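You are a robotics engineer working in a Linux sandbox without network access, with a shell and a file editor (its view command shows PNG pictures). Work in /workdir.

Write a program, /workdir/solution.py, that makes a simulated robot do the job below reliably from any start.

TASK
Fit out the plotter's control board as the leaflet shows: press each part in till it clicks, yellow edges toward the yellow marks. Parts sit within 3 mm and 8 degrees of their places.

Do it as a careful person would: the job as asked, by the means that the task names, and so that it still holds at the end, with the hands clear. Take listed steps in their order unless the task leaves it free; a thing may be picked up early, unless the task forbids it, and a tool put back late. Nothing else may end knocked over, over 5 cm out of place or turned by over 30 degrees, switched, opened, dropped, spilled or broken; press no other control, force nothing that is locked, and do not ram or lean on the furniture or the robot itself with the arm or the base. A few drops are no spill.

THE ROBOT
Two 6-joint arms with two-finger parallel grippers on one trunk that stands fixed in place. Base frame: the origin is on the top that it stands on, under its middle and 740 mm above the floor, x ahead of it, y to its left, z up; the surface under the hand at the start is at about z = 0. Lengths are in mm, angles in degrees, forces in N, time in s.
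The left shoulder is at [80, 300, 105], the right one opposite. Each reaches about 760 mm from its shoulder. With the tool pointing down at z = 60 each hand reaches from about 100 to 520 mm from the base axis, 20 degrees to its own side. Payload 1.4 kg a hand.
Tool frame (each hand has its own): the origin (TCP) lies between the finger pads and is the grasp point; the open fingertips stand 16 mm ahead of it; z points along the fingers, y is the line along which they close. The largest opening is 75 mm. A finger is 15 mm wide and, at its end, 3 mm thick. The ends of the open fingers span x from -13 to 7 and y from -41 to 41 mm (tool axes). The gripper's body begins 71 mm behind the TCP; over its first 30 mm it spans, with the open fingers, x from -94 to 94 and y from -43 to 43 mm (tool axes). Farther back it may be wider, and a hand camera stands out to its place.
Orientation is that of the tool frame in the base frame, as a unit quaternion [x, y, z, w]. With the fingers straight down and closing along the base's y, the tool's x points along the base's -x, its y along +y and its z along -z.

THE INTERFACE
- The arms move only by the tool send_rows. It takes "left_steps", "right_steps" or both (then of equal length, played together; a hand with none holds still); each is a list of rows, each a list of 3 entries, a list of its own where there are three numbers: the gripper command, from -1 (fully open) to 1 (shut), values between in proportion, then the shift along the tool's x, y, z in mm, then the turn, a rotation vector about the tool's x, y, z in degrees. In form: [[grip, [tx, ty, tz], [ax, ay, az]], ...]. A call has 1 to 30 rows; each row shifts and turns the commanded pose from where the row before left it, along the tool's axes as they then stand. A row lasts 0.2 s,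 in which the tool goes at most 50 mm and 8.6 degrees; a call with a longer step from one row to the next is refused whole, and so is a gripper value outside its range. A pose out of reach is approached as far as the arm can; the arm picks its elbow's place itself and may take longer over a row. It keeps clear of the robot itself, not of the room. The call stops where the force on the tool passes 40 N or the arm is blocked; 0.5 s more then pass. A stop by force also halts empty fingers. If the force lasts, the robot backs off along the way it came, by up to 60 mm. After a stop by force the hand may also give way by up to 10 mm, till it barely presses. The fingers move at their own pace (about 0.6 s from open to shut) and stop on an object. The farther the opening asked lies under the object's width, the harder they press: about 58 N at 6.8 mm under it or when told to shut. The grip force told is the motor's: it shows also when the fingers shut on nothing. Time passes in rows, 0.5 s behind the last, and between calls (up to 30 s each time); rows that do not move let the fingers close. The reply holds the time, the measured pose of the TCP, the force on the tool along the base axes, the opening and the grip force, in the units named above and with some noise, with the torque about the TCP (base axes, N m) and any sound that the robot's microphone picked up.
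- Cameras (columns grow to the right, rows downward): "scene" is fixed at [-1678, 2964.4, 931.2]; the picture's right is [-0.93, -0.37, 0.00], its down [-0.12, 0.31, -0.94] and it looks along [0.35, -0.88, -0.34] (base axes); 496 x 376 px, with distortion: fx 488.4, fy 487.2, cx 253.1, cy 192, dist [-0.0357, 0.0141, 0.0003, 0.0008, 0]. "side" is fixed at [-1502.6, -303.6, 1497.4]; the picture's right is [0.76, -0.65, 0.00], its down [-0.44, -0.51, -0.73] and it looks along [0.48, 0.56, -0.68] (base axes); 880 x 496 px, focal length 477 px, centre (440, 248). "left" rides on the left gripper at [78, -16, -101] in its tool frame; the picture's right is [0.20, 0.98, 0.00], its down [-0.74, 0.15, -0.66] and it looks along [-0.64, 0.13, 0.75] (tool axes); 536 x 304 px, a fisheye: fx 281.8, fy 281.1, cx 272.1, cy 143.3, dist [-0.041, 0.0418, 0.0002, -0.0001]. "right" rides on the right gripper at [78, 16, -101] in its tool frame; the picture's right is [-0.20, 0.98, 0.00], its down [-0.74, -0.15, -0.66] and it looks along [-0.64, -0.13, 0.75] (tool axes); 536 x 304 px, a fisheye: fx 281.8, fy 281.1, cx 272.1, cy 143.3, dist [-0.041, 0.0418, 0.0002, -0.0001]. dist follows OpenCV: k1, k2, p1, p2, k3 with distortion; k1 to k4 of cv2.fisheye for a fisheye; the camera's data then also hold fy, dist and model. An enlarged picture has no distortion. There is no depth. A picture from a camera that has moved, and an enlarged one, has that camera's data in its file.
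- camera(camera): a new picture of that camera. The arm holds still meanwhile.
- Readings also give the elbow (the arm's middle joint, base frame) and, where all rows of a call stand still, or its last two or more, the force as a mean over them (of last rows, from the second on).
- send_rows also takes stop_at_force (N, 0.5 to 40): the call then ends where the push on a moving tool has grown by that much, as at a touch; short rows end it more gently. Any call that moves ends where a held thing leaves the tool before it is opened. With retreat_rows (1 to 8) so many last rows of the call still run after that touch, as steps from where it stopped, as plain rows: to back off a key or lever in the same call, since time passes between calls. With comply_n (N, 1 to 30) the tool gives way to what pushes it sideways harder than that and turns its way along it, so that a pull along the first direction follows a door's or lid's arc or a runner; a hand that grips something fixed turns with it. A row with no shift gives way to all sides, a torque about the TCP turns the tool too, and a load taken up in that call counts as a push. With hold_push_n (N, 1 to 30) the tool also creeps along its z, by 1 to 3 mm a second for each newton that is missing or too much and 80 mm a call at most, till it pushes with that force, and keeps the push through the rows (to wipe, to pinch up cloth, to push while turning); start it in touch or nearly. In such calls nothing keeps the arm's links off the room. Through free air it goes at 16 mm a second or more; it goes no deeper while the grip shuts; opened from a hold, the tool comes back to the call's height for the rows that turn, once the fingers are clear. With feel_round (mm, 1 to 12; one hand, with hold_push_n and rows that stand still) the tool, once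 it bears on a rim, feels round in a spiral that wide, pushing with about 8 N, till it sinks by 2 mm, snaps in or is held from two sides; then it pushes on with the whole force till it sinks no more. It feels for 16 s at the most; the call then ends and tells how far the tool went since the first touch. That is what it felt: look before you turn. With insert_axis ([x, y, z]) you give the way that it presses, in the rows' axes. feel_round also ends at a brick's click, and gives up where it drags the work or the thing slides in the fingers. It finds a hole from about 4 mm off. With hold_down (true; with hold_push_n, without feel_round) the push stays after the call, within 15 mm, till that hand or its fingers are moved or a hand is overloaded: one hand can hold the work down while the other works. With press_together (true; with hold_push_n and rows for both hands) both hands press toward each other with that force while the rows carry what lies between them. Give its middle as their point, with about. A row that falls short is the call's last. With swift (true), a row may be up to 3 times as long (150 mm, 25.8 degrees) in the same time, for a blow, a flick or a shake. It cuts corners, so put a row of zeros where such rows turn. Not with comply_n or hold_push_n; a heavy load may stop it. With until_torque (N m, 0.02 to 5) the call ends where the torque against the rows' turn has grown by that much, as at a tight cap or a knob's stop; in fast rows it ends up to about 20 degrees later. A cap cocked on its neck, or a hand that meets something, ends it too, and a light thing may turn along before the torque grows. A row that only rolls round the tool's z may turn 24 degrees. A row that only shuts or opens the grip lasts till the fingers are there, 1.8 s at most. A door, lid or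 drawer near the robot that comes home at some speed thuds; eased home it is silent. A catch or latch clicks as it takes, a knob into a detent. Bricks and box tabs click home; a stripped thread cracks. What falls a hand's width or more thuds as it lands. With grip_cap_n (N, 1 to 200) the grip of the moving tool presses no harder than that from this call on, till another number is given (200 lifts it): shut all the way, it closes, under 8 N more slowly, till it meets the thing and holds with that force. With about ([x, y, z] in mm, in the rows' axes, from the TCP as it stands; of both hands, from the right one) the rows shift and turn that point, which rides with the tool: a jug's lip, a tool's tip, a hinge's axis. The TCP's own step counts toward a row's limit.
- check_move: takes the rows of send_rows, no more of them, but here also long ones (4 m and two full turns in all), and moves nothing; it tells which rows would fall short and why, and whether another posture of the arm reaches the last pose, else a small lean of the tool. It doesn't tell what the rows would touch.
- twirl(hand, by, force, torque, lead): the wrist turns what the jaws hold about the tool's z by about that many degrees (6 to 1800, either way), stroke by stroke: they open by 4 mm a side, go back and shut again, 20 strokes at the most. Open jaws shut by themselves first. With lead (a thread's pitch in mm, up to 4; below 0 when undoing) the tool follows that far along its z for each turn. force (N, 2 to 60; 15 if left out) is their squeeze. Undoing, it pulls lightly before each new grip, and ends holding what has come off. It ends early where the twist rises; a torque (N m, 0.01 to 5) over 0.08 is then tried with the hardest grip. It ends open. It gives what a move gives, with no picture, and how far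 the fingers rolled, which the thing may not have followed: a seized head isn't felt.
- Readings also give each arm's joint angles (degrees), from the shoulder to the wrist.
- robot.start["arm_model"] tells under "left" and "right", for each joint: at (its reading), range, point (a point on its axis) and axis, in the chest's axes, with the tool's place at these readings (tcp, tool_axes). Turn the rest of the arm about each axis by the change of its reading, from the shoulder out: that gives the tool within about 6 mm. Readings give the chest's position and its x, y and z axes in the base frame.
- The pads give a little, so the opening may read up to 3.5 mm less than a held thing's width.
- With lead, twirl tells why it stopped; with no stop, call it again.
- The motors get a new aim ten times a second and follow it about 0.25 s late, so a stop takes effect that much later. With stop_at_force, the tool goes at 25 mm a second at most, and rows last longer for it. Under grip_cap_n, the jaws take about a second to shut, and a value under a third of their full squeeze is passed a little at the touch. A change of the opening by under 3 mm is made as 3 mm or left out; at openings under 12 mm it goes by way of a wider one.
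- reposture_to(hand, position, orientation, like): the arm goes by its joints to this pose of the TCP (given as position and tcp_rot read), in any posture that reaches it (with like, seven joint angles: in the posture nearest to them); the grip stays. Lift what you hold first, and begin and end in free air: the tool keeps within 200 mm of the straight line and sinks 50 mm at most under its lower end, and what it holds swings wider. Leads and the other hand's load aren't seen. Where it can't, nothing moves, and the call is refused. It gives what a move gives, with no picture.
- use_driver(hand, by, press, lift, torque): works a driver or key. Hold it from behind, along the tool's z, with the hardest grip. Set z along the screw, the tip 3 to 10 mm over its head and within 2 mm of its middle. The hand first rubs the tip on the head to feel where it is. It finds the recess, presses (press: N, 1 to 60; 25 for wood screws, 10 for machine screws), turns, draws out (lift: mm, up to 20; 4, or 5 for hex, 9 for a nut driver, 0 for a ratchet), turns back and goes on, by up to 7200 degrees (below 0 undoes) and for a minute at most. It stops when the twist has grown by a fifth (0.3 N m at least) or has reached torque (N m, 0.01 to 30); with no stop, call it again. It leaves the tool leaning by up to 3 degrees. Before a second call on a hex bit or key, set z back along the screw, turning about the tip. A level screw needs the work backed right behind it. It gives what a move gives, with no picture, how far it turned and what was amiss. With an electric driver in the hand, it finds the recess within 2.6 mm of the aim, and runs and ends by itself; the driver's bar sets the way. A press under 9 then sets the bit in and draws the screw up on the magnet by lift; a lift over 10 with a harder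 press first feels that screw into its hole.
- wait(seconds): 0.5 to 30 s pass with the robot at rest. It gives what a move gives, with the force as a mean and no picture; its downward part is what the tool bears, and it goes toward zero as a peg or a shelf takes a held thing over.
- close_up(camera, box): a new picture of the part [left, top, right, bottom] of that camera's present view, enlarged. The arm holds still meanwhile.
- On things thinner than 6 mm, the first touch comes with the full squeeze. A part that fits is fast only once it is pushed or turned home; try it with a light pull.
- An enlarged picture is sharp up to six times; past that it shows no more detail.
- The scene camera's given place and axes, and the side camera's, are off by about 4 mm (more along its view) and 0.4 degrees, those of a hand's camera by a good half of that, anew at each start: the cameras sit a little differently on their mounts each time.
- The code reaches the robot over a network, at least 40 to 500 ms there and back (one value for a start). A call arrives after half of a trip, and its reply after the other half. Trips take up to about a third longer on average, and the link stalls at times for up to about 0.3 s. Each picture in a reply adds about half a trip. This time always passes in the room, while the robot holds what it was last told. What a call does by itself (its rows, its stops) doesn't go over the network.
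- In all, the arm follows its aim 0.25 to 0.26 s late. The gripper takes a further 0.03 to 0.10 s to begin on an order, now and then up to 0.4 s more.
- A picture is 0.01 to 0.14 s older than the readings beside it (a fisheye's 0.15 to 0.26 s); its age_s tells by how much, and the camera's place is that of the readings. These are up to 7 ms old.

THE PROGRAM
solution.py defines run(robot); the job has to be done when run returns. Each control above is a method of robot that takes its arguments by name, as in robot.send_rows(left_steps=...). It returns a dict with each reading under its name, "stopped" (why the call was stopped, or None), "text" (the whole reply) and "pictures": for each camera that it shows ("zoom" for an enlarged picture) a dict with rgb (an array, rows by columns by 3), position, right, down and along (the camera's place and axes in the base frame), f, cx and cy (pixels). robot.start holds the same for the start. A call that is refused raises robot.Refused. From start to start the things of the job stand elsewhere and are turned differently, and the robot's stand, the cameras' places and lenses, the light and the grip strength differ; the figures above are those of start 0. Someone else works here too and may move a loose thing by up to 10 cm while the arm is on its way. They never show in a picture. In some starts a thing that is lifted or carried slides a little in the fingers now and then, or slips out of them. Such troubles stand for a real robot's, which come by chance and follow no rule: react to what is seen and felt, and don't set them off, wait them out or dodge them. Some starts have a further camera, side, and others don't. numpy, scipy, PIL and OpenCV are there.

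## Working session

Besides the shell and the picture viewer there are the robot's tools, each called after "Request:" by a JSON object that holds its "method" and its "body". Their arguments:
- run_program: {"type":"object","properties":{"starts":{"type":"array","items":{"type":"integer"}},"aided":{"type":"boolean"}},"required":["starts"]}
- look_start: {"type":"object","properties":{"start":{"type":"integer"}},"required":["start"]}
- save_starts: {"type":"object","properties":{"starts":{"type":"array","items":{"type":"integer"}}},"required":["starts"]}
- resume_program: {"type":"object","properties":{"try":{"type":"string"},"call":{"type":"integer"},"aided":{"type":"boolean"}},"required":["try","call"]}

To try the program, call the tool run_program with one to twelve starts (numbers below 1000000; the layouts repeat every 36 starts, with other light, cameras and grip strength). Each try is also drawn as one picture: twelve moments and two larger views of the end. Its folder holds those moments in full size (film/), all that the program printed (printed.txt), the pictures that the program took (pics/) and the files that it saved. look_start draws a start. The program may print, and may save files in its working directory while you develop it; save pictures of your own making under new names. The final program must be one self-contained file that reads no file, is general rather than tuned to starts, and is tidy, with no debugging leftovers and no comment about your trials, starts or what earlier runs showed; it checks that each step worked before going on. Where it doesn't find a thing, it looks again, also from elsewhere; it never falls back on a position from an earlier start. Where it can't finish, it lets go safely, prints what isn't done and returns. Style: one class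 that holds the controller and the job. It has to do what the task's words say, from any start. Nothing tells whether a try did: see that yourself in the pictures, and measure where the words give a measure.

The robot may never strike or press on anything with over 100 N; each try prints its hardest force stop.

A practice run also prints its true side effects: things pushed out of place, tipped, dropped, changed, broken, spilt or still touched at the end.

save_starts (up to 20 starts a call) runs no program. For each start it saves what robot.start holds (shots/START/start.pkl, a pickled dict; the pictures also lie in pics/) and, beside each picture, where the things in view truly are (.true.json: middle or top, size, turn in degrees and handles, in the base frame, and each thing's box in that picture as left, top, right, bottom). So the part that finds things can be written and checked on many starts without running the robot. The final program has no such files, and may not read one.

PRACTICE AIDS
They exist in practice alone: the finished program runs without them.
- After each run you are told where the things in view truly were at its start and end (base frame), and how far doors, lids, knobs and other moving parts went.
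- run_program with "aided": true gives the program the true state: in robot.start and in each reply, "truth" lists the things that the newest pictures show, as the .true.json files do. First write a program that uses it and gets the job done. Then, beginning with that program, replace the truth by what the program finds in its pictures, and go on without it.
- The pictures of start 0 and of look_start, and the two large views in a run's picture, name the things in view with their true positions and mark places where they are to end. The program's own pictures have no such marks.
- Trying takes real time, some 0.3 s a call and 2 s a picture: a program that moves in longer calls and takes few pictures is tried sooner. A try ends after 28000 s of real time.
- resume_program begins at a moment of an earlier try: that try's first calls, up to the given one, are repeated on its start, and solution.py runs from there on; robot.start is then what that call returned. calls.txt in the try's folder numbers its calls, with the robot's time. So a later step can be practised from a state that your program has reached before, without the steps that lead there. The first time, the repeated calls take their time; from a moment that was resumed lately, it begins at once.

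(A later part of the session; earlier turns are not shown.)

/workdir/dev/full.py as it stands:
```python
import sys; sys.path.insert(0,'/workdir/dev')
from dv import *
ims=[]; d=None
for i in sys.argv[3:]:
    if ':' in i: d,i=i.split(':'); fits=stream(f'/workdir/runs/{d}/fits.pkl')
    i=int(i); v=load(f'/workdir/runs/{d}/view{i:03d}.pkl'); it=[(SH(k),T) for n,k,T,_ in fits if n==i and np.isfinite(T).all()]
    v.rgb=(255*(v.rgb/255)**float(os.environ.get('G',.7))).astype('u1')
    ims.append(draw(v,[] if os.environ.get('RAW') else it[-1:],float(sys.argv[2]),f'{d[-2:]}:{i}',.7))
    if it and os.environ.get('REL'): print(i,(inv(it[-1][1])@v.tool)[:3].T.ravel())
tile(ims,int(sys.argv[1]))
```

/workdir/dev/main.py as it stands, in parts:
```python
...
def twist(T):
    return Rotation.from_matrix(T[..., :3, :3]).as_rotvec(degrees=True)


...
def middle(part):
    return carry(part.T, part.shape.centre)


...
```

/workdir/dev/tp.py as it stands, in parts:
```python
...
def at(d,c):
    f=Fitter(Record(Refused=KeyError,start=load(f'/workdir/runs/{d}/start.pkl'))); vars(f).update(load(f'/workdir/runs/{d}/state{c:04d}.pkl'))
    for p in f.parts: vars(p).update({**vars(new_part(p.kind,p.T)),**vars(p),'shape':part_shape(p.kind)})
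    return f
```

```bash
cd /workdir/dev; grep -v "wait\|bear\|pokes" ../runs/047_start45/log.txt | awk '/STEP 3/{f=1} f' | cut -c1-170 | head -90
```

```text
[522 c328 v87] STEP 3 stepper cpu 86 real 928
[522 c328 v87]   take left stepper [455 -77  10] up[ 0. -0. -1.] low -3.1 y2.0 | d[-3  0 -3] tilt 180 yaw -136.0 w 15.4 cost 46 down -0.86
[533 c333 v88]     track fit 0.82 col 0.80 yel 0 sh 0.89 n171 [-0.8  0.1 -0.7  1.2 -0.5  0.2]
[536 c335 v89]     track fit 0.78 col 0.82 yel 0 sh 1.00 n475 [-0.8 -0.   0.9  0.1  0.8  0. ]
[550 c347 v89]     clasp w 14.5/15.4 now 14.5 ov 10.5 err [0.2 1.1 1.3] sag [ 0.   0.4 -0.4  0.2  0.   0. ]
[552 c349 v90]     inspect fit 0.77 col 0.67 yel 0 sh 0.92 n377 [-0.8 -0.1 -1.5  0.8  0.4 -0.9] y2.5
[552 c349 v90] STEP 3 stepper cpu 88 real 951
[552 c349 v90]   hand_over left w 13.6 cost 8 angle 149 [ 33.  -1. 108.  45.  30. 104.]
[560 c352 v91]     inspect fit 0.85 col 0.80 yel 0 sh 0.92 n376 [ 0.  -0.  -0.1  0.   0.2 -0. ] y2.5
[567 c355 v92]     track fit 0.81 col 0.08 yel 42 sh 0.69 n489 [ 1.4 -1.4 -6.8  1.1  0.1  0.6]
[570 c358 v93]     track fit 0.86 col 0.44 yel 42 sh 0.52 n453 [ 0.2  0.1 -0.6 -0.3  0.1 -0.1]
[572 c360 v94]     track fit 0.86 col 0.40 yel 43 sh 0.57 n443 [-1.2 -0.5  1.6 -0.1 -0.1 -0. ]
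[586 c372 v94]     clasp w 12.5/13.6 now 12.5 ov 7.7 err [0.2 2.9 0.2] sag [-0.1  0.3  0.  -0.4 -0.1  0. ]
[594 c378 v95]     inspect fit 0.88 col 0.47 yel 19 sh 0.80 n322 [ 0.9 -0.2 -0.5  0.8  0.2  0.2] y2.5
[594 c378 v95] STEP 3 stepper cpu 91 real 997
[594 c378 v95]   insert right stepper down -1.00 str 35
[598 c380 v96]     inspect fit 0.89 col 0.45 yel 18 sh 0.80 n320 [ 0.1  0.1 -0.1  0.2 -0.   0.1] y2.5
[603 c382 v96]     watch 2 d 338 el 0.32 own el 0.83 cos -0.15
[604 c385 v98]     fit b 0.85 0.77 p 0.84 rel [-0.8 -1.4 18.8] [-1.1  0.2  0.7] held [ 0.2  0.3 -0.3] F [-0.2, 0.1, 0.4]
[616 c392 v98]     land 3 astray 0.59 0.6,0.9 0.0,2.2 -0.0,3.0 0.6,2.5
[616 c394 v100]     fit b 0.86 0.77 p 0.83 rel [0.1 1.  6.1] [ 0.1  0.7 -0.2] held [-0.1 -0.  -0.1] F [0.9, -0.9, 4.7]
[636 c408 v100]     land 7 astray 0.57 0.7,2.8 0.8,2.6 1.1,2.3 0.6,3.4 0.6,3.5 1.3,2.6 0.7,3.2
[636 c410 v102]     fit b 0.87 0.77 p 0.84 rel [0.  0.5 5.6] [0.2 0.2 0. ] held [-0.  0. -0.] F [0.9, 1.1, 6.7]
[638 c412 v102]   >> heard: snap
[652 c421 v103]   confirm 3 True fit 0.80 col 0.25 yel 39 sh 0.96 n528 d[-5  0  1] tilt 0 yaw -90.0
[652 c421 v103] STEP 4 stepper cpu 95 real 1054
[652 c421 v103]   shove stepper [368 -45  11] up[ 1.  -0.  -0.1] low 3.8 y2.5 | d[-6  2 -1] tilt 97 yaw -6.0
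[671 c426 v104]     track fit 0.85 col 0.85 yel 11 sh 1.00 n196 [ 1.5 -1.6  1.   0.5 -0.5  0.1]
[693 c443 v105] examine [328. -43.  12.] ['stepper'] best 0.94 stepper [341 -48  17] up[ 1.   0.1 -0.1] low 8.3 y0.8 | d[-8 -1  5] tilt 97 yaw 0.0
[698 c445 v106]   study ok stepper [344 -48  13] up[ 1.   0.  -0.1] low 5.6 y2.5 | d[-5 -1  1] tilt 97 yaw 0.0
[698 c445 v106] STEP 4 stepper cpu 105 real 1091
[698 c445 v106]   shove stepper [344 -48  13] up[ 1.   0.  -0.1] low 5.6 y2.5 | d[-5 -1  1] tilt 97 yaw 0.0
[715 c450 v107]     track fit 0.36 col 0.00 yel 0 sh 0.00 n18 [ 0.  0.  0.  0.  0. -0.]
[738 c466 v108] examine [352. -16.  13.] ['stepper'] best 1.04 stepper [345 -45  14] up[ 1.   0.  -0.1] low 6.4 y1.0 | d[-4  2  2] tilt 97 yaw 0.0
[743 c468 v109]   study ok stepper [343 -47  12] up[ 1.   0.  -0.1] low 4.1 y2.5 | d[-6  0  0] tilt 97 yaw 0.0
[743 c468 v109] STEP 4 stepper cpu 117 real 1129
[743 c468 v109]   shove stepper [343 -47  12] up[ 1.   0.  -0.1] low 4.1 y2.5 | d[-6  0  0] tilt 97 yaw 0.0
[764 c473 v110]     track fit 0.83 col 0.70 yel 14 sh 0.92 n227 [ 2.1 -0.3  1.7 -0.4 -1.3  0. ]
[788 c490 v111] examine [284. -20.  13.] ['stepper'] best 0.49 NONE d[-65  27   1] tilt 97 yaw 0.0
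[788 c490 v111] search (array([284.3, -19.9,  13.3]),)
[794 c492 v112] overlook right [ 260. -125.  372.]
[797 c494 v113] examine [349. -47.  12.] ['stepper'] best 1.16 stepper [348 -46   7] up[ 1.  -0.1  0.1] low -3.0 y1.0 | d[-1  1 -5] tilt 97 yaw 0.0
[801 c496 v114]   study ok stepper [348 -45   8] up[ 1.  -0.1 -0. ] low -0.3 y2.2 | d[-1  2 -4] tilt 97 yaw 0.0
[801 c496 v114] searched; missing {} holders [0, 1]
[801 c496 v114] STEP 4 stepper cpu 130 real 1178
[801 c496 v114]   shove stepper [348 -45   8] up[ 1.  -0.1 -0. ] low -0.3 y2.2 | d[-1  2 -4] tilt 97 yaw 0.0
[820 c501 v115]     track fit 0.80 col 0.71 yel 13 sh 0.91 n236 [-2.8  0.4  0.1 -2.7  0.2 -0.6]
[839 c514 v116] examine [288. -38.   8.] ['stepper'] best 1.19 stepper [303 -46  11] up[ 1.  -0.1 -0.1] low 3.1 y0.9 | d[-6  1 -1] tilt 97 yaw 5.0
[843 c516 v117]   study ok stepper [303 -47  13] up[ 1.   0.  -0.1] low 5.7 y2.5 | d[-6  0  1] tilt 97 yaw 5.0
[843 c516 v117] STEP 4 stepper cpu 142 real 1214
[843 c516 v117]   shove stepper [303 -47  13] up[ 1.   0.  -0.1] low 5.7 y2.5 | d[-6  0  1] tilt 97 yaw 5.0
[863 c521 v118]     track fit 0.81 col 0.78 yel 28 sh 1.00 n347 [ 0.4 -0.1  1.1  0.   0.1  0.2]
[886 c537 v119] examine [263.  -6.  14.] ['stepper'] best 0.44 NONE d[-46  41   2] tilt 97 yaw 5.0
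[886 c537 v119] search (array([263.2,  -6.2,  14.3]),)
[898 c540 v120] overlook right [ 202. -196.  270.]
[900 c542 v121] examine [307. -44.  12.] ['stepper'] best 1.24 stepper [302 -45  15] up[ 1.  -0.  -0.2] low 6.0 y1.0 | d[-7  2  3] tilt 97 yaw 5.0
[905 c544 v122]   study ok stepper [302 -45  14] up[ 1.  -0.  -0.2] low 6.3 y2.5 | d[-7  2  2] tilt 97 yaw 5.0
[905 c544 v122] searched; missing {} holders [0, 1]
[905 c544 v122] STEP 4 stepper cpu 155 real 1264
[905 c544 v122]   take left stepper [302 -45  14] up[ 1.  -0.  -0.2] low 6.3 y2.5 | d[-7  2  2] tilt 97 yaw 5.0 w 20.5 cost 86 down -0.81
[916 c548 v123]     track fit 0.79 col 0.57 yel 0 sh 0.95 n270 [ 1.2 -0.7 -1.1  0.8 -2.1  0.9]
[919 c550 v124]     track fit 0.79 col 0.68 yel 0 sh 0.89 n218 [ 0.3 -0.5 -1.2 -0.4 -0.4 -0.6]
[935 c563 v124]     clasp w 27.7/20.5 now 27.7 ov 11.5 err [-8.8  0.  -9.7] sag [-0.1  0.   0.   0.   0.  -0. ]
[935 c563 v124]   SETBACK Setback('the fingers did not shut on the part') ['fetch', 'take', 'clasp']
[937 c565 v125] examine [304. -47.  12.] ['stepper'] best 0.93 stepper [305 -46  13] up[ 1.   0.  -0.1] low 5.8 y0.8 | d[-4  1  1] tilt 97 yaw 1.0
[941 c567 v126]   study ok stepper [305 -45  13] up[ 1.   0.  -0.1] low 5.9 y2.5 | d[-4  2  1] tilt 97 yaw 1.0
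[941 c567 v126] STEP 4 stepper cpu 160 real 1296
[941 c567 v126]   take left stepper [305 -45  13] up[ 1.   0.  -0.1] low 5.9 y2.5 | d[-4  2  1] tilt 97 yaw 1.0 w 20.5 cost 87 down -0.78
[949 c570 v127]     track fit 0.82 col 0.60 yel 0 sh 0.96 n264 [-1.6 -0.8 -1.3  1.1 -0.   0.2]
[952 c572 v128]     track fit 0.77 col 0.71 yel 0 sh 0.94 n219 [ 0.1 -0.3  0.2 -0.2 -0.  -0.3]
[964 c582 v128]     clasp w 34.6/20.5 now 34.6 ov 11.5 err [-9.1  0.6 -8.8] sag [ 0.1  0.   0.4 -0.8  0.   0. ]
[964 c582 v128]   SETBACK Setback('the fingers did not shut on the part') ['fetch', 'take', 'clasp']
[966 c584 v129] examine [303. -47.  12.] ['stepper'] best 0.91 stepper [304 -45  13] up[ 1.   0.  -0.1] low 5.3 y0.5 | d[-5  2  1] tilt 97 yaw 1.0
[971 c586 v130]   study ok stepper [305 -48  12] up[ 1.   0.2 -0.1] low 3.3 y2.5 | d[-4 -1  0] tilt 97 yaw 1.0
[971 c586 v130] STEP 4 stepper cpu 165 real 1327
[971 c586 v130]   take left stepper [305 -48  12] up[ 1.   0.2 -0.1] low 3.3 y2.5 | d[-4 -1  0] tilt 97 yaw 1.0 w 20.5 cost 89 down -0.77
[979 c589 v131]     track fit 0.79 col 0.54 yel 0 sh 1.00 n283 [-0.5  2.1 -0.1  7.6 -0.4 -0.2]
[982 c591 v132]     track fit 0.78 col 0.63 yel 0 sh 0.97 n210 [-0.1 -1.1  0.   1.7 -0.   0.1]
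[999 c605 v132]     clasp w 34.6/20.5 now 34.6 ov 11.5 err [ -7.6   3.  -10.3] sag [ 0.3  0.   0.7 -0.3  0.   0. ]
[999 c605 v132]   SETBACK Setback('the fingers did not shut on the part') ['fetch', 'take', 'clasp']
[1001 c607 v133] examine [304. -47.  12.] ['stepper'] best 0.64 stepper [304 -43  12] up[ 1.  -0.3 -0.1] low 1.9 y0.7 | d[-5  4  0] tilt 97 yaw 1.0
[1006 c609 v134]   study ok stepper [305 -46  14] up[ 1.   0.  -0.1] low 6.3 y2.5 | d[-4  1  2] tilt 97 yaw 1.0
[1006 c609 v134] STEP 4 stepper cpu 170 real 1363
[1006 c609 v134]   take left stepper [305 -46  14] up[ 1.   0.  -0.1] low 6.3 y2.5 | d[-4  1  2] tilt 97 yaw 1.0 w 20.5 cost 87 down -0.92
[1013 c612 v135]     track fit 0.80 col 0.48 yel 3 sh 0.98 n301 [-1.5 -0.4 -1.8  0.5 -0.2 -0.1]
[1015 c614 v136]     track fit 0.82 col 0.57 yel 0 sh 0.96 n267 [-0.1 -0.1  0.1 -0.   0.1 -0.2]
[1029 c625 v136]     clasp w 34.6/20.5 now 34.6 ov 13.7 err [ -6.9   0.8 -11.3] sag [0.  0.1 0.  0.  0.  0. ]
[1029 c625 v136]   SETBACK Setback('the fingers did not shut on the part') ['fetch', 'take', 'clasp']
[1031 c627 v137] examine [303. -46.  12.] ['stepper'] best 1.10 stepper [305 -46  13] up[ 1.  -0.  -0.1] low 5.8 y0.9 | d[-4  1  1] tilt 97 yaw 0.0
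[1035 c629 v138]   study ok stepper [303 -45  15] up[ 1.   0.  -0.2] low 6.8 y2.5 | d[-6  2  3] tilt 97 yaw 0.0
```

```bash
cd /workdir/dev; grep -v "wait\|bear\|pokes\|track\|examine\|study\|STEP" ../runs/047_start45/log.txt | awk '/^\[1035/{f=1} f' | cut -c1-170 | head -40;  python3 full.py 4 0.75 047_start45:103 104 110 118 123 124 128 136; python3 - <<'E'
from tp import *
f=at('047_start45',421)
print(f.board[:3,3],twist(f.board),{k:v[:2,3] for k,v in f.holders.items()})
for p in f.parts: print(p.kind,middle(p).round(),p.step,p.T[2,:3])
E
```

```text
[1035 c629 v138]   shove stepper [303 -45  15] up[ 1.   0.  -0.2] low 6.8 y2.5 | d[-6  2  3] tilt 97 yaw 0.0
[1079 c650 v140] search (array([269. ,  -7.4,  16.1]),)
[1088 c652 v141] overlook right [385. -95. 360.]
[1095 c656 v143] searched; missing {} holders [0, 1]
[1095 c656 v143]   take left stepper [303 -45  14] up[ 1.  -0.  -0.1] low 6.1 y2.5 | d[-6  2  2] tilt 97 yaw 0.0 w 20.5 cost 87 down -0.78
[1123 c672 v145]     clasp w 27.7/20.5 now 27.7 ov 11.5 err [-9.3  0.7 -8.9] sag [ 0.   0.1  0.  -0.2  0.1  0.1]
[1123 c672 v145]   SETBACK Setback('the fingers did not shut on the part') ['fetch', 'take', 'clasp']
[1130 c676 v147]   take left stepper [305 -46  13] up[ 1.  -0.  -0.1] low 5.7 y2.5 | d[-4  0  1] tilt 97 yaw -2.0 w 20.5 cost 87 down -0.78
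[1153 c691 v149]     clasp w 27.4/20.5 now 27.7 ov 11.5 err [-9.6  0.7 -9.7] sag [ 0.1  0.   0.  -0.2  0.2  0.2]
[1153 c691 v149]   SETBACK Setback('the fingers did not shut on the part') ['fetch', 'take', 'clasp']
[1164 c696 v151]   take left stepper [302 -46  15] up[ 1.   0.  -0.1] low 7.8 y2.5 | d[-6  0  3] tilt 97 yaw -5.0 w 20.5 cost 88 down -0.92
[1192 c713 v153]     clasp w 27.1/20.5 now 27.4 ov 13.7 err [ -6.8   1.7 -10.9] sag [ 0.   0.   0.  -0.3  0.   0. ]
[1192 c713 v153]   SETBACK Setback('the fingers did not shut on the part') ['fetch', 'take', 'clasp']
[1197 c716 v155]   take left stepper [303 -45  14] up[ 1.  -0.  -0.2] low 5.2 y2.0 | d[-5  2  2] tilt 97 yaw -5.0 w 20.5 cost 84 down -0.84
[1227 c735 v157]     clasp w 26.7/20.5 now 27.1 ov 11.5 err [ -9.8   1.6 -10.6] sag [ 0.1 -0.5  0.7 -0.6  0.   0. ]
[1227 c735 v157]   SETBACK Setback('the fingers did not shut on the part') ['fetch', 'take', 'clasp']
[1233 c739 v159]   shove stepper [303 -46  13] up[ 1.   0.2 -0.1] low 3.3 y2.5 | d[-5  1  1] tilt 97 yaw -5.0
[1284 c761 v161] search (array([248.1,  -7. ,  12.5]),)
[1295 c764 v162] overlook left [337. 203. 318.]
[1308 c769 v164] searched; missing {} holders [0, 1]
[1308 c769 v164] GAVE UP 4
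[1314 c770 v164]   take right fuse [392   8   5] up[-0.  1.  0.] low 2.3 y1.0 | d[-4  2  3] tilt 87 yaw -1.0 w 18.7 cost 30 down -0.97
[1340 c787 v166]     clasp w 17.8/18.7 now 17.8 ov 5.7 err [ 0.2  0.4 -0.2] sag [-0.1  0.   0.   0.   0.   0. ]
[1342 c789 v167]     inspect fit 0.86 col -0.37 yel 0 sh 0.85 n89 [ 0.5 -0.   0.   0.1  0.6  0.2] y1.0
[1342 c789 v167]   set_aside fuse
[1367 c803 v169]   take right fuse [ 436 -491    5] up[0.  1.  0.1] low 2.3 y1.0 | d[-5 -1  3] tilt 87 yaw -147.0 w 18.7 cost 29 down -0.98
[1393 c819 v171]     clasp w 28.7/18.7 now 28.7 ov 5.7 err [-3.3  2.1  0.8] sag [ 0.   0.5 -0.7  0.1  0.   0. ]
[1393 c819 v171]   SETBACK Setback('the fingers did not shut on the part') ['fetch', 'take', 'clasp']
[1398 c823 v173]   take right fuse [ 435 -490    3] up[0. 1. 0.] low 0.5 y1.0 | d[-6  0  1] tilt 87 yaw -147.0 w 18.2 cost 222 down -1.00
[1418 c838 v175]     clasp w 17.2/18.2 now 17.2 ov 4.7 err [-0.7 -0.8 -0.5] sag [0. 0. 0. 0. 0. 0.]
[1420 c840 v176]     inspect fit 0.84 col 0.69 yel 0 sh 0.88 n112 [-0.3  0.  -0.5 -0.1  1.2  0.2] y1.0
[1420 c840 v176]   hand_over right w 5.5 cost 127 angle 89 [31. 28. 96. 19. 25. 49.]
[1428 c844 v177]     inspect fit 0.83 col -0.09 yel 0 sh 0.88 n112 [ 0.2  0.1 -0.3  0.1  0.1  0.1] y1.0
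[1454 c864 v180]     clasp w 4.3/5.5 now 4.3 ov 9.2 err [ 2.7  1.  -1.8] sag [ 0.   0.   0.1 -0.3  0.   0. ]
[1462 c870 v181]     inspect fit 0.86 col 0.72 yel 0 sh 0.63 n85 [ 0.8  0.3 -0.3  1.2 -0.  -0.1] y1.0
[1462 c870 v181]   set_aside fuse
[1481 c881 v182] search (array([160.5, 114.6,  13.1]),)
[1485 c883 v183] overlook left [165.  10. 316.]
[1493 c886 v184] overlook right [ 388. -116.  284.]
[1502 c889 v185] overlook left [367. 147. 315.]
[ 320.3 -169.6   18. ] [ -0.   -0.  -90.1] {0: array([310.4, 100.9]), 1: array([ 292.7, -404.6])}
knob [ 166. -492.   10.] None [-0. -0.  1.]
motor plug [ 394. -302.    9.] None [-0.   1.  -0.1]
motor plug [ 297. -354.   12.] None [ 0.   0.9 -0.4]
motor plug [ 447. -429.    8.] None [-0.  1. -0.]
display [ 280. -182.   29.] 1 [0. 0. 1.]
relay [ 334. -386.   18.] None [ 1.   0.  -0.2]
controller [ 278. -103.   30.] 0 [0. 0. 1.]
fuse [392.   8.   5.] None [-0.  1.  0.]
stepper [ 326. -135.   34.] 3 [0. 0. 1.]
power plug [ 476. -179.    7.] None [ 1.  0. -0.]
stepper [368. -45.  11.] None [ 1.  -0.  -0.1]
stepper [326. -90.  34.] 2 [0. 0. 1.]
```

View /tmp/a.png

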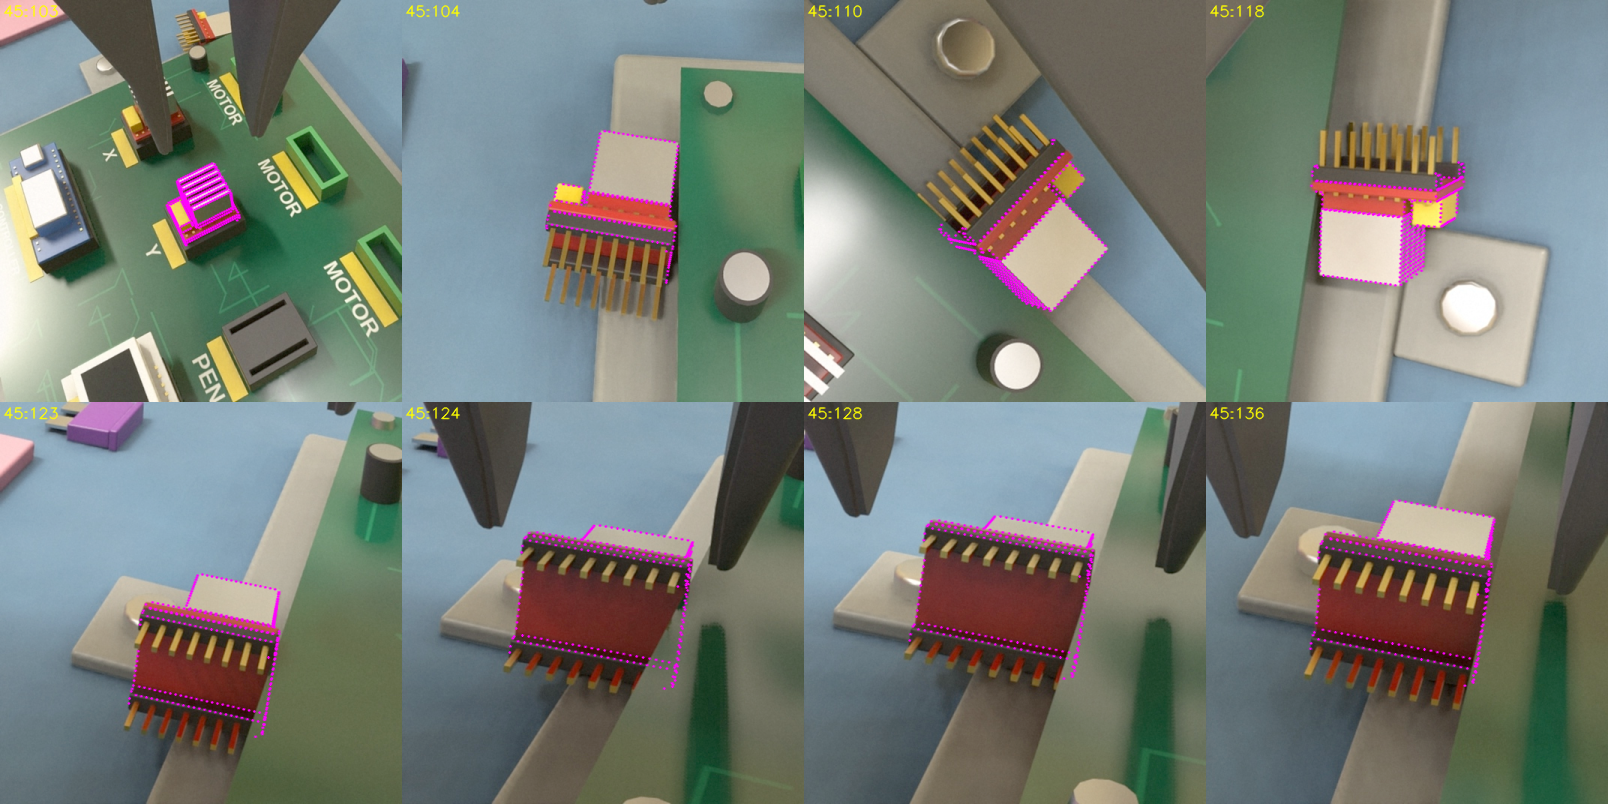

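```bash
cd /workdir/dev; cat ../src/h_grasp.py; sed -n 60,131p ../src/e_things.py
```

```text
# ---------------------------------------------------------------- ways to hold a part

def grasps_along(shape, axis):
    """For grasps that close along an axis, yields the tool's pose, the width held, a cost for how loosely it is held,
    and how far the fingertips reach over what they touch."""
    across = [axis - 2, axis - 1]
    low, high = shape.low[:, across], shape.high[:, across]
    cells = grid(*(np.arange(a + .4, b, 1.) for a, b in zip(low.min(0), high.max(0))))
    covers = (np.abs(2 * cells[:, None] - low - high) < np.maximum(high - low, 1.05)).all(2)
    cells, covers = cells[covers.any(1)], covers[covers.any(1)]
    sturdy = covers & ((shape.high - shape.low).min(1) > 1) & (shape.material[:-1] != M.pins)
    tops, bottoms = (np.array([np.where(blocks, end, -99).max(1) for blocks in (covers, sturdy)], 'f4')
                     for end in (shape.high[:, axis], -shape.low[:, axis]))
    for sign, angle in itertools.product((1, -1), np.radians(np.arange(0, 360, 15))):
        y, z = sign * np.eye(3)[axis], np.array([np.cos(angle), np.sin(angle)]) @ np.eye(3)[across]
        R = np.array([np.cross(y, z), y, z]).T
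        flat, centre = (cells @ R[across][:, ::2]).astype('f4'), shape.centre @ R
        depths = np.arange(flat[:, 1].min() - TIP + 3.2, flat[:, 1].max() - 8)
        places = grid(centre[0] + np.arange(-15, 14, 3.), depths).astype('f4')
        px, pz = np.moveaxis(flat - places[:, None], -1, 0)
        inset = np.minimum(np.minimum(6.8 - px, TIP - pz), (px + 5 + .8 * (TIP - pz)) * .78)
        top, bottom = (np.where(inset > -1.3, ends[0], -99).max(1) for ends in (tops, bottoms))
        touch = (inset > 1) & (pz > -6) & (tops[1] > top[:, None] - .8) & (bottoms[1] > bottom[:, None] - .8)
        area = touch.sum(1) + 1e-6
        middle = touch @ cells / area[:, None]
        radius = np.sqrt(np.abs(touch @ (cells ** 2).sum(1) / area - (middle ** 2).sum(1))) * np.minimum(area / 40, 1) ** .3
        cost = (4 * np.maximum(4.4 - radius, 0) ** 2 + .02 * norm(middle - shape.centre[across]) ** 2
                + .12 * ((touch * px).sum(1) / area) ** 2 + 60 / area)
        overlap = np.where(touch, TIP + .5 - pz, 0).max(1)
        for width in np.unique(top + bottom):
            costs = np.where(top + bottom == width, cost, np.inf).reshape(-1, len(depths))
            shallower = np.minimum.accumulate(np.c_[np.full(len(costs), 26), costs[:, :-1]], 1)
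            for k in np.flatnonzero(costs < shallower - 1):
                yield pose(R, np.eye(3)[axis] * (top[k] - bottom[k]) / 2 + R[:, ::2] @ places[k]), float(width), cost[k], overlap[k]


@lru_cache(None)
def grasps(kind):
    """The ways to hold a part, in its own frame."""
    rows = [row for axis in range(1 if kind == 'knob' else 3) for row in grasps_along(part_shape(kind), axis)]
    if kind == 'knob':
        rows = [(turn(2, angle) @ tool, width, cost + tool[1, 3] ** 2, overlap)
                for tool, width, cost, overlap in rows if abs(tool[1, 3] + 9 * tool[1, 2]) < 2 for angle in range(0, 180, 30)]
    return Record(**dict(zip(('tool', 'width', 'cost', 'overlap'), map(np.array, zip(*rows)))))


def some(ways, index):
    return Record(**{name: values[index] for name, values in vars(ways).items()})


def cheapest(ways, cost, count, random, variety=2.):
    """A varied choice of the grasps with the least cost, which is added to their own."""
    total = ways.cost + cost
    index = np.argsort(total + variety * random.gumbel(size=len(total)))[:min(count, np.isfinite(total).sum())]
    return some(Record(**{**vars(ways), 'cost': total}), index)


def one_way(tool, width):
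    return Record(tool=tool[None], width=np.array([width]), cost=np.zeros(1))


def hand_points(hand, tools, widths):
    """Points on the fingers and the gripper's body for several poses and openings."""
    points = np.r_[finger_points(0), body_points(hand)]
    sides = np.r_[np.repeat([.5, -.5], len(finger_points(0)) // 2), np.zeros(len(body_points(hand)))]
    return carry(tools, points + np.multiply.outer(widths, sides)[..., None] * Y)


def reserve(hand):
    """How much farther off than its fingertips each of the hand's points is to keep."""
    return np.clip(.1 * (4 - hand_points(hand, np.eye(4), 0)[:, 2]), 0, 8)


def near(solids, point, distance):
    return solids[(solids @ np.r_[point, 1]).max(1) < distance]


def room(hand, tools, widths, solids):
    """The least gap between the hand and the solids or the bench top."""
    points, extra = hand_points(hand, tools, widths), reserve(hand)
    tips, middle = extra < 2.1, tools[:, :3, 3].mean(0)
    spread = norm(tools[:, :3, 3] - middle).max()
    gaps = np.concatenate([gap(points[:, which], near(solids, middle, spread + distance)) for which, distance in ((tips, 55), (~tips, 190))], 1)
    return np.minimum((gaps - np.r_[extra[tips], extra[~tips]]).min(1), (points[..., 2] - extra + 1.5).min(1))


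def screened(shape, hand, ways, eye):
    """For each grasp, the share of the part that the hand's fingers hide from an eye."""
    corners = shape.centre + .9 * grid(*zip(shape.low.min(0) - shape.centre, shape.high.max(0) - shape.centre))
    points = carry(inv(ways.tool), (corners + np.multiply.outer((3, 8, 16, 30, 50), unit(eye - corners))).reshape(-1, 3))
    points[..., 1] = np.abs(points[..., 1]) - ways.width[:, None] / 2
    return (gap(points, gripper_solids(hand, 0)[:8:2]) < 0).reshape(len(points), 5, 8).any(1).mean(1)


def passing(shape, giver, giving, taking):
    """For each grasp of the giver and each of the other hand, the cost of passing a part between them."""
    taker, cost = OTHER[giver], np.full((len(giving.width), len(taking.width)), np.inf)
    inner, extra = hand_points(giver, np.eye(4), 0)[:, 1:2] == 0, 1.5 * reserve(giver)
    points = np.where(inner, *(hand_points(giver, giving.tool, giving.width + play) for play in (-1, 4))).astype('f4')
    tips = extra < 3.1
    for k, (tool, width) in enumerate(zip(taking.tool, taking.width)):
        solids = placed(tool, gripper_solids(taker, round(width) - 1))
        solids = np.r_[solids, placed(tool, gripper_solids(taker, round(width) + 10)[:8])]
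        index = np.nonzero(giving.tool[:, :3, 2] @ tool[:3, 2] < .3)[0]
        space = (gap(points[index][:, tips], solids[[0, 1, 2, 3, 12, 13, 14, 15]]) - extra[tips]).min(1)
        index, space = index[space > 1], space[space > 1]
        space = np.minimum(space, (gap(points[index][:, ~tips], solids) - extra[~tips]).min(1))
        index, space = index[space > 1], space[space > 1]
        unseen = screened(shape, giver, some(giving, index), carry(tool, np.array([78., 0, -130])))
        cost[index, k] = (20 / space + 4 * (1 + giving.tool[index, :3, 2] @ tool[:3, 2]) + 60 * np.maximum(unseen - .25, 0)
                          + 2 * max(7.5 - taking.overlap[k], 0) ** 2)
    return cost
        'relay': [block('grey', 15.55, 22.2, (7, 31.95), .7), block('yellow', 14.8, (-11.35, -6.2), (25.9, 32.2), .2),
                  *(block('metal', 6.2, span(y, .8), (0, 7)) for y in (6.5, -6.5))],
        'motor plug': plug('green', 22.2, 4),
        'power plug': plug('orange', 12.65, 2),
        'knob': [block('black', 19, 19, (0, 17.5), .4, 2)]}[kind], .8)


def socket(kind, x, y, material, wall, top):
    (width, depth), slots = KINDS[kind].size, KINDS[kind].slots
    return [block(material, span(x, width + 2 * wall), span(y, depth + 2 * wall), (0, top)),
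            *(block('metal', span(x + a, w), span(y + b, d), span(top, .02)) for a, b, w, d in slots)]


@lru_cache(None)
def board_shape():
    """The board's frame has y away from the yellow marks and z = 0 on its top."""
    blocks = [block('pcb', 225, 150, (-1.6, 0)), block('metal', 250, 170, (-16.6, -13.4), .8),
              block('metal', 293.8, 23.6, (-16.6, -14.7), .3)]
    for kind, x, y in STEPS:
        blocks += socket(kind, x, y, KINDS[kind].socket, 0, 7.7 if kind == 'knob' else SOCKET_TOP)
        if kind == 'knob':
            blocks.append(block('metal', span(x, 5.8), span(y, 5.8), (7.7, SHAFT_TOP), 0, 2))
        if kind not in UNMARKED:
            width, depth = KINDS[kind].size
            blocks.append(block('yellow', span(x, width + .4), span(y - depth / 2 - 3.5, 5.3), (0, .01)))
    for s, x in ((1, 100.1), (-1, -103)):
        blocks += [block('black', span(x, 6.9), span(36, 6.9), (0, 9), 0, 2),
                   block('metal', span(s * 137.2, 7.9), 7.9, (-14.7, -11.3), .4, 2),
                   *(block('metal', span(s * 106.1, 4.4), span(y, 4.4), (-13.4, 2.05), 0, 2) for y in (69.1, -69.1))]
    return make_shape(blocks, 2.)


@lru_cache(None)
def holder_shape(number):
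    nests = [part for kind, x, y in NESTS[number] for part in socket(kind, x, y, 'pink', 2.5, 15.3)]
    return make_shape([block('pink', 176, 120, (0, 5), .5), *nests], 2.)


def seats_of(kind, x, y):
    """The poses in the board's frame that a fitted part may have."""
    rim = SHAFT_TOP if kind == 'knob' else SOCKET_TOP
    return shift(x, y, rim - KINDS[kind].shoulder) @ turn(2, np.arange(0, 360, {'knob': 15, 'fuse': 180}.get(kind, 360)))


@lru_cache(None)
def resting_poses(kind):
    """The poses in which a part lies steadily on a level top."""
    if kind == 'knob':
        return np.eye(4)[None]
    shape = part_shape(kind)
    planes = np.unique(ConvexHull(shape.corners).equations.round(4), axis=0)
    heights = -planes @ np.r_[shape.centre, 1]
    feet = shape.centre + heights[:, None] * planes[:, :3]
    margins = [min(-(foot @ other[:3] + other[3]) / norm(np.cross(other[:3], plane[:3])) for other in planes
                   if abs(other[:3] @ plane[:3]) < .999) for foot, plane in zip(feet, planes)]
    return np.array([shift(0, 0, height) @ inv(facing(-plane[:3])) @ shift(-shape.centre)
                     for plane, height, margin in zip(planes, heights, margins) if margin > .3 * height])


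def top_tints(shape, main):
    """Points for a search by colour: on a flat thing's top, round it, and on its coloured blocks."""
    low, high = shape.low[0], shape.high[0]
    xs, ys, z = np.linspace(low[0] + 4, high[0] - 4, 9), np.linspace(low[1] + 4, high[1] - 4, 7), high[2:]
    inside = grid(xs, ys, z)
    inside = inside[shape.material[cast(shape, 5000 * Z, inside - 5000 * Z)[1]] == main]
    ring = np.r_[grid(xs, (low[1] - 6, high[1] + 6), z), grid((low[0] - 6, high[0] + 6), ys, z)]
    marked = np.isin(shape.material[:-1], (M.yellow, M.black, M.orange))
    marks = np.c_[(shape.low + shape.high)[marked, :2] / 2, shape.high[marked, 2]]
    return (np.r_[inside, ring, marks], np.r_[[main] * (len(inside) + len(ring)), shape.material[:-1][marked]],
            np.repeat([1, -1, 1.5], [len(inside), len(ring), len(marks)]))
```

```bash
cd /workdir/dev; cat ../src/m_arm.py; cat ../src/b_shape.py | sed -n 1,60p
```

```text
# ---------------------------------------------------------------- the controller and the job

class Setback(Exception):
    """A step did not come off."""


NOMINAL = {hand: arm_model(hand) for hand in SIDE}
USUAL_ERRORS = np.array([0, 0, -1, 0, 0, 0, .05, .2, .35, 0, 0, -.6, 0, 0])
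ERROR_SPREAD = np.array([1.5, 1.5, 2.5, 3, 3, 3.5, .05, .2, .5, 6, 5, 3, .6, .7])
DEADBAND = np.array([.2, .45, .35, .28, .35, .3])
FIXED = np.array([cuboid((-40, -35, 0), (35, 35, 900))]
                 + [cuboid((0, y - 50, 0), (110, y + 50, 150)) for y in (300, -300)]
                 + [cuboid((15, y - 105, 0), (105, y + 105, 22)) for y in (300, -300)] + [cuboid((-60, -52, 0), (45, 52, 15))])
LEAFLET_ZONE = solid([(x, y, z - BOARD_TOP) for x in (-370, 370) for y, z in ((115, -9), (225, 300), (460, 300), (460, -9))])
PARKED = np.array([5., -30, 105, 75, 90, 0])
LOOKOUT = np.array([45., -5, 105, 70, 90, 0])
CRUISE = 60.
HOVER = 45.
APPROACH = 65.
HANDOVER = 25.


class Fitter:
    def __init__(self, robot):
        self.robot, self.readings, pictures = robot, robot.start, robot.start['pictures']
        self.random = np.random.default_rng(0)
        self.troubles = Setback, robot.Refused, ValueError, IndexError, cv2.error
        self.arm = {hand: arm_model(hand, USUAL_ERRORS) for hand in SIDE}
        self.command = {hand: self.joints(hand) for hand in SIDE}
        self.sag = {hand: np.zeros(6) for hand in SIDE}
        self.unsure = set(SIDE)
        self.grip = {hand: -1. for hand in SIDE}
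        self.lens = {hand: lens_of(pictures[hand]) for hand in SIDE}
        self.mount = {hand: inv(forward(NOMINAL[hand], self.joints(hand))) @ camera_pose(pictures[hand]) for hand in SIDE}
        self.gain = {hand: BENCH / bench_colour([pictures[hand]['rgb']]) for hand in SIDE}
        self.sightings, self.overviews, self.holders, self.parts, self.misses = [], [], {}, [], []
        self.clicked, self.setbacks, self.strokes = False, 0, np.zeros((0, 4, 4))
        self.board = shift(310, 0, BOARD_TOP) @ turn(2, -90)
        self.leaflet = placed(self.board, LEAFLET_ZONE)

    # ------------------------------------------------------------ the arms

    def joints(self, hand):
        rotation = Rotation.from_quat(self.readings[hand + '_tcp_rot']).as_matrix()
        joints = backward(NOMINAL[hand], pose(rotation, self.readings[hand + '_position']))
        coarse = np.delete(self.readings[hand + '_joint angles'], 2)
        return joints if np.abs(joints - coarse).max() < 1 else coarse

    def tool(self, hand):
        return forward(self.arm[hand], self.joints(hand))

    def width(self, hand):
        return self.readings[hand + '_width']

    def listen(self):
        heard = self.readings.get('heard', '')
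        self.clicked = (self.clicked or 'snap' in heard or 'click' in heard) and 'pop' not in heard

    def anchor(self, hand):
        """Sets the command to where the arm stands, since rows are counted from it."""
        joints = self.joints(hand)
        T = forward(NOMINAL[hand], joints)
        self.command[hand] = joints
        with suppress(self.robot.Refused):
            self.readings = self.robot.reposture_to(hand=hand, position=T[:3, 3].tolist(), like=np.insert(joints, 2, 0).tolist(),
                                                    orientation=Rotation.from_matrix(T[:3, :3]).as_quat().tolist())
            self.unsure.discard(hand)

    def rows(self, hand, commands):
        tools = forward(NOMINAL[hand], np.r_[[self.command[hand]], commands])
        return {hand + '_steps': [[self.grip[hand], step[:3, 3].tolist(), twist(step).tolist()]
                                  for step in inv(tools[:-1]) @ tools[1:]]}

    def send(self, hand, stops, speed=45., **options):
        """Plays joint commands from stop to stop, in rows no longer than speed. Tells whether they all ran."""
        commands = np.concatenate([paced(NOMINAL[hand], a, b, speed) for a, b in zip([self.command[hand], *stops], stops)])
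        for part in np.split(commands, range(30, len(commands), 30)):
            rows = self.rows(hand, part)
            near_other = norm(forward(self.arm[hand], part)[:, :3, 3] - self.tool(OTHER[hand])[:3, 3]).min() < 350
            if near_other and len(part) > 4 and 'would meet' in self.robot.check_move(**rows)['text']:
                return False
            self.readings = self.robot.send_rows(**rows, **options)
            self.listen()
            self.command[hand] = part[-1]
            if self.readings['stopped'] or 'out of reach' in self.readings['text']:
                self.command[hand] = self.joints(hand)
                self.unsure.add(hand)
                return False
        return True

    def follow(self, hand, stops):
        """Goes through the given joint angles, with the command ahead by what friction and weight take."""
        stops = stops + self.sag[hand] + DEADBAND * np.clip(np.diff([self.joints(hand), *stops], axis=0) / .15, -1, 1)
        if not self.send(hand, [*stops, stops[-1]]):
            raise Setback('the arm was stopped on its way')

    def settle(self, hand, goal, tolerance):
        """Creeps up on joint angles till the fingertips are within the tolerance."""
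        stuck = np.zeros(6)
        for _ in range(5):
            before = self.joints(hand)
            error = difference(forward(self.arm[hand], goal), self.tool(hand), 10 * Z)
            if norm(error[:3]) < tolerance and norm(error[3:]) < 1.2 * tolerance:
                return
            way = np.sign(goal - before) * (np.abs(goal - before) > tolerance * np.array([.06, .06, .06, .12, .15, .3]))
            lead = np.maximum(way * (self.command[hand] - self.sag[hand] - before), .7 * DEADBAND) + stuck
            self.send(hand, [np.where(way, goal + self.sag[hand] + way * lead, self.command[hand])] * 2)
            stuck = .25 * DEADBAND * (np.abs(self.joints(hand) - before) < .02) * np.abs(way)

    def glide(self, hand, T, speed=12., tolerance=None):
        """Takes the tool along a straight line to a pose nearby."""
        start = self.tool(hand)
        step = difference(T, start)
        shares = np.linspace(0, 1, int(norm(step[:3]) / speed) + 2)[1:]
        stops = backward(self.arm[hand], np.array([nudge(start, share * step, np.zeros(3)) for share in shares]))
        if slack(self.arm[hand], stops).min() < -1:
            raise Setback('the pose is out of reach')
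        self.follow(hand, stops)
        if tolerance:
            self.settle(hand, stops[-1], tolerance)

    def lift(self, hand, rise):
        """Takes the tool straight up, as far as the arm gets."""
        poses = shift(np.outer(np.linspace(0, rise, 12), Z)) @ self.tool(hand)
        reached = np.cumprod(slack(self.arm[hand], backward(self.arm[hand], poses[1:])) > -1).sum()
        self.glide(hand, poses[reached])

    def descend(self, hand, T, tolerance=.5):
        """Goes to a place above a pose, and from there straight down to it."""
        self.travel(hand, backward(self.arm[hand], shift(0, 0, HOVER) @ T))
        self.glide(hand, shift(0, 0, 12) @ T, 12, tolerance)
        self.glide(hand, T, 5, tolerance)

    def wait(self, seconds):
        self.readings = self.robot.wait(seconds=seconds)

    def bear(self, hand, joints, force, rows=1, **options):
        """Commands the arm so that, at these joint angles, the fingertips bear on something with this force."""
        return self.send(hand, [joints + jacobian(self.arm[hand], joints) @ force / STIFFNESS] * rows, 20, **options)

    def set_width(self, hand, width, **options):
        self.grip[hand] = float(np.clip(1 - 2 * width / OPEN, -1, 1))
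        self.send(hand, [self.command[hand]], **options)

    def load(self, hand):
        return next((part for part in self.parts if part.hand == hand), None)

    def arm_solids(self, hand, joints=None):
        upper, fore, wrist, tool = links(self.arm[hand], self.joints(hand) if joints is None else joints)
        return np.r_[placed(tool, gripper_solids(hand, round(self.width(hand), 1))),
                     [placed(wrist, cuboid((-35, -45, -40), (110, 45, 45))), placed(fore, cuboid((0, -40, 0), (275, 40, 95))),
                      placed(upper, cuboid((-35, -45, 0), (35, 45, 300)))]]

    def clearance(self, hand, joints, solids, floor=0., loaded=True):
        """The least gap between the arm with its load and the solids or a level floor, for each set of joint angles."""
        points, part = np.r_[finger_points(round(self.width(hand)))[::7], body_points(hand)], self.load(hand)
        if part and loaded:
            points = np.r_[points, carry(part.held, part.shape.corners[::3])]
        points, limbs = carry(forward(self.arm[hand], joints), points), arm_points(self.arm[hand], joints)
        return np.min([gap(points, solids).min(-1), points[..., 2].min(-1) - floor, own_room(joints) + min(3 * self.setbacks, 20),
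                       gap(limbs[..., 4:, :], solids).min(-1) - 40], 0)

    def furniture(self):
        """The solids of the robot's stand, the leaflet and all that is beside or behind the bench; the board is at its middle."""
        edge = 665 if self.sightings else 425
        beyond = [cuboid((x, -2000, -900), (x + 900, 2000, 2000)) for x in (edge, -edge - 900)] + [cuboid((-900, 450, -900), (900, 2000, 2000))]
        return np.r_[FIXED, placed(self.board, np.array(beyond)), [self.leaflet]]

    def surroundings(self, hand):
        return np.r_[self.furniture(), self.arm_solids(OTHER[hand]) - (0, 0, 0, 25)]

    def route(self, hand, goal):
        """Joint angles to pass through on a free way to the goal."""
        start, solids, arm = self.joints(hand), self.surroundings(hand), self.arm[hand]
        ends = self.clearance(hand, np.array([start, goal]), solids, 55)

        def free(a, b):
            way = np.linspace(a, b, int(np.abs(b - a).max() / 2.5) + 3)
            tcp = forward(arm, np.r_[way, [start, goal]])[:, :3, 3]
            wanted = np.minimum(15, (ends - 2 + .2 * norm(tcp[:-2, None] - tcp[-2:])).min(1))
            return (self.clearance(hand, way, solids, 55) > wanted).all()

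        if free(start, goal):
            return [goal]
        trees = [[start]], [[goal]]
        for count in range(600):
            near_end, far_end = trees[count % 2], trees[1 - count % 2]
            spread = self.random.uniform(2, 10 + count / 4)
            point = (start + self.random.uniform(-.1, 1.1) * (goal - start) if count % 3 else near_end[0][0])
            point = point + spread * (self.random.normal(size=6) - (0, .7, 0, 0, 0, 0))
            if slack(arm, point) > 2:
                near_way, far_way = (min(tree, key=lambda way: norm(way[-1] - point)) for tree in (near_end, far_end))
                if free(near_way[-1], point):
                    near_end.append(near_way + [point])
                    if free(point, far_way[-1]):
                        way = (near_way + [point] + far_way[::-1])[::1 if count % 2 == 0 else -1]
                        for k in range(len(way) - 2, 0, -1):
                            if free(way[k - 1], way[k + 1]):
                                del way[k]
                        return way[1:]
        raise Setback('there is no free way for the arm')

    def travel(self, hand, goal):
        """Moves through free air to the given joint angles, and notes how far the joints sag there."""
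        if slack(self.arm[hand], goal) < -1:
            raise Setback('the pose is out of reach')
        if hand in self.unsure:
            self.anchor(hand)
        stops = [self.joints(hand), *self.route(hand, goal)]
        far = np.abs(goal - stops[0]).max() > 12
        if far:
            self.sag[hand] = np.zeros(6)
        self.follow(hand, stops[1:])
        if far:
            sag = self.command[hand] - self.joints(hand) - DEADBAND * np.clip(goal - stops[-2], -1, 1)
            self.sag[hand] = np.clip(sag - np.clip(sag, -.25, .25), -2, 2)

    def effort(self, hand, joints):
        """Roughly the seconds that it takes to go to these joint angles."""
        return np.abs(joints - self.joints(hand)).max(-1) / 35

    def parking(self, hand):
        options = PARKED - np.outer((55, 40, 25, 10, 0), np.eye(6)[0])
        return options[np.argmax(np.minimum(self.clearance(hand, options, self.furniture(), loaded=False), 30))]

    def park(self, hand):
        """Takes a hand up and out of the other's way. Where that other hand bars the way, it goes first."""
        if np.abs(self.joints(hand) - self.parking(hand)).max() > 3:
            try:
                self.travel(hand, self.parking(hand))
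            except Setback:
                self.travel(OTHER[hand], self.parking(OTHER[hand]))
                self.travel(hand, self.parking(hand))
# ---------------------------------------------------------------- shapes made of blocks

# Looks of each material after white balance on the bench top: how common it is, the mean of
# (log brightness, red minus blue, green excess) and the six entries of the spread's Cholesky factor.
LOOKS = {
#LOOKS
}
MATERIALS = [*LOOKS, 'metal', 'pins', 'none']
M = Record(**{name: index for index, name in enumerate(MATERIALS)})


def span(middle, size):
    return middle - size / 2, middle + size / 2


def block(material, x, y, z, bevel=0., axis=-1):
    """A box, or a cylinder along the given axis; an extent is two ends or a centred size."""
    return MATERIALS.index(material), [span(0, e) if np.isscalar(e) else e for e in (x, y, z)], bevel, axis


CREASE, FLAT, CURVED = range(3)


def block_edges(low, high, bevel, axis, step):
    """Samples of a block's edges: point, tangent, the two faces' normals, rounding and sort."""
    middle, half, axes = (low + high) / 2, (high - low) / 2 - bevel, np.eye(3)
    flat = half.min() + bevel < .03

    def spaced(length):
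        count = int(max(length, 0) / step + .5)
        return (np.arange(count) + .5) / max(count, 1) * 2 - 1

    if axis >= 0:
        along, u, v, radius = axes[axis], axes[axis - 1], axes[axis - 2], half[axis - 1]
        for a in np.pi * spaced(2 * np.pi * radius):
            out = np.cos(a) * u + np.sin(a) * v
            for s in (1,) if flat else (1, -1):
                yield middle + radius * out + s * half * along, np.cross(along, out), s * along, out, bevel, int(flat)
        for a, s in itertools.product(spaced(2 * half[axis]), (1, -1)):
            yield middle + a * half * along, s * along, u, v, radius + bevel, CURVED
        return
    for k, s, t in itertools.product(range(3), (1, -1), (1, -1)):
        if not (flat and (s if half[k - 1] < half[k - 2] else t) < 0):
            u, v = s * axes[k - 1], t * axes[k - 2]
            for a in spaced(2 * half[k] - .6):
                yield middle + half * (u + v) + a * (half[k] - .3) * axes[k], axes[k], u, v, bevel, int(flat)


def make_shape(blocks, step):
    material, extent, bevel, axis = map(np.array, zip(*blocks))
    low, high = extent[..., 0].astype(float), extent[..., 1].astype(float)
    samples = [(*edge, k) for k in range(len(blocks)) if material[k] != M.pins
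               for edge in block_edges(low[k], high[k], bevel[k], axis[k], step)]
    edges = Record(**dict(zip(('point', 'tangent', 'u', 'v', 'rounding', 'sort', 'block'), map(np.array, zip(*samples)))))
    bulky = (high - low).min(1) > .5
    centre = (low.min(0) + high.max(0)) / 2
    solids = np.array([(prism if axis[k] == 2 else cuboid)(low[k], high[k]) for k in np.nonzero(bulky)[0]])
    return Record(material=np.append(material, M.none), low=low, high=high, axis=axis, edges=edges, centre=centre,
                  radius=norm(high.max(0) - centre), solids=solids, corners=np.concatenate([grid(*e) for e in extent[bulky]]))
```

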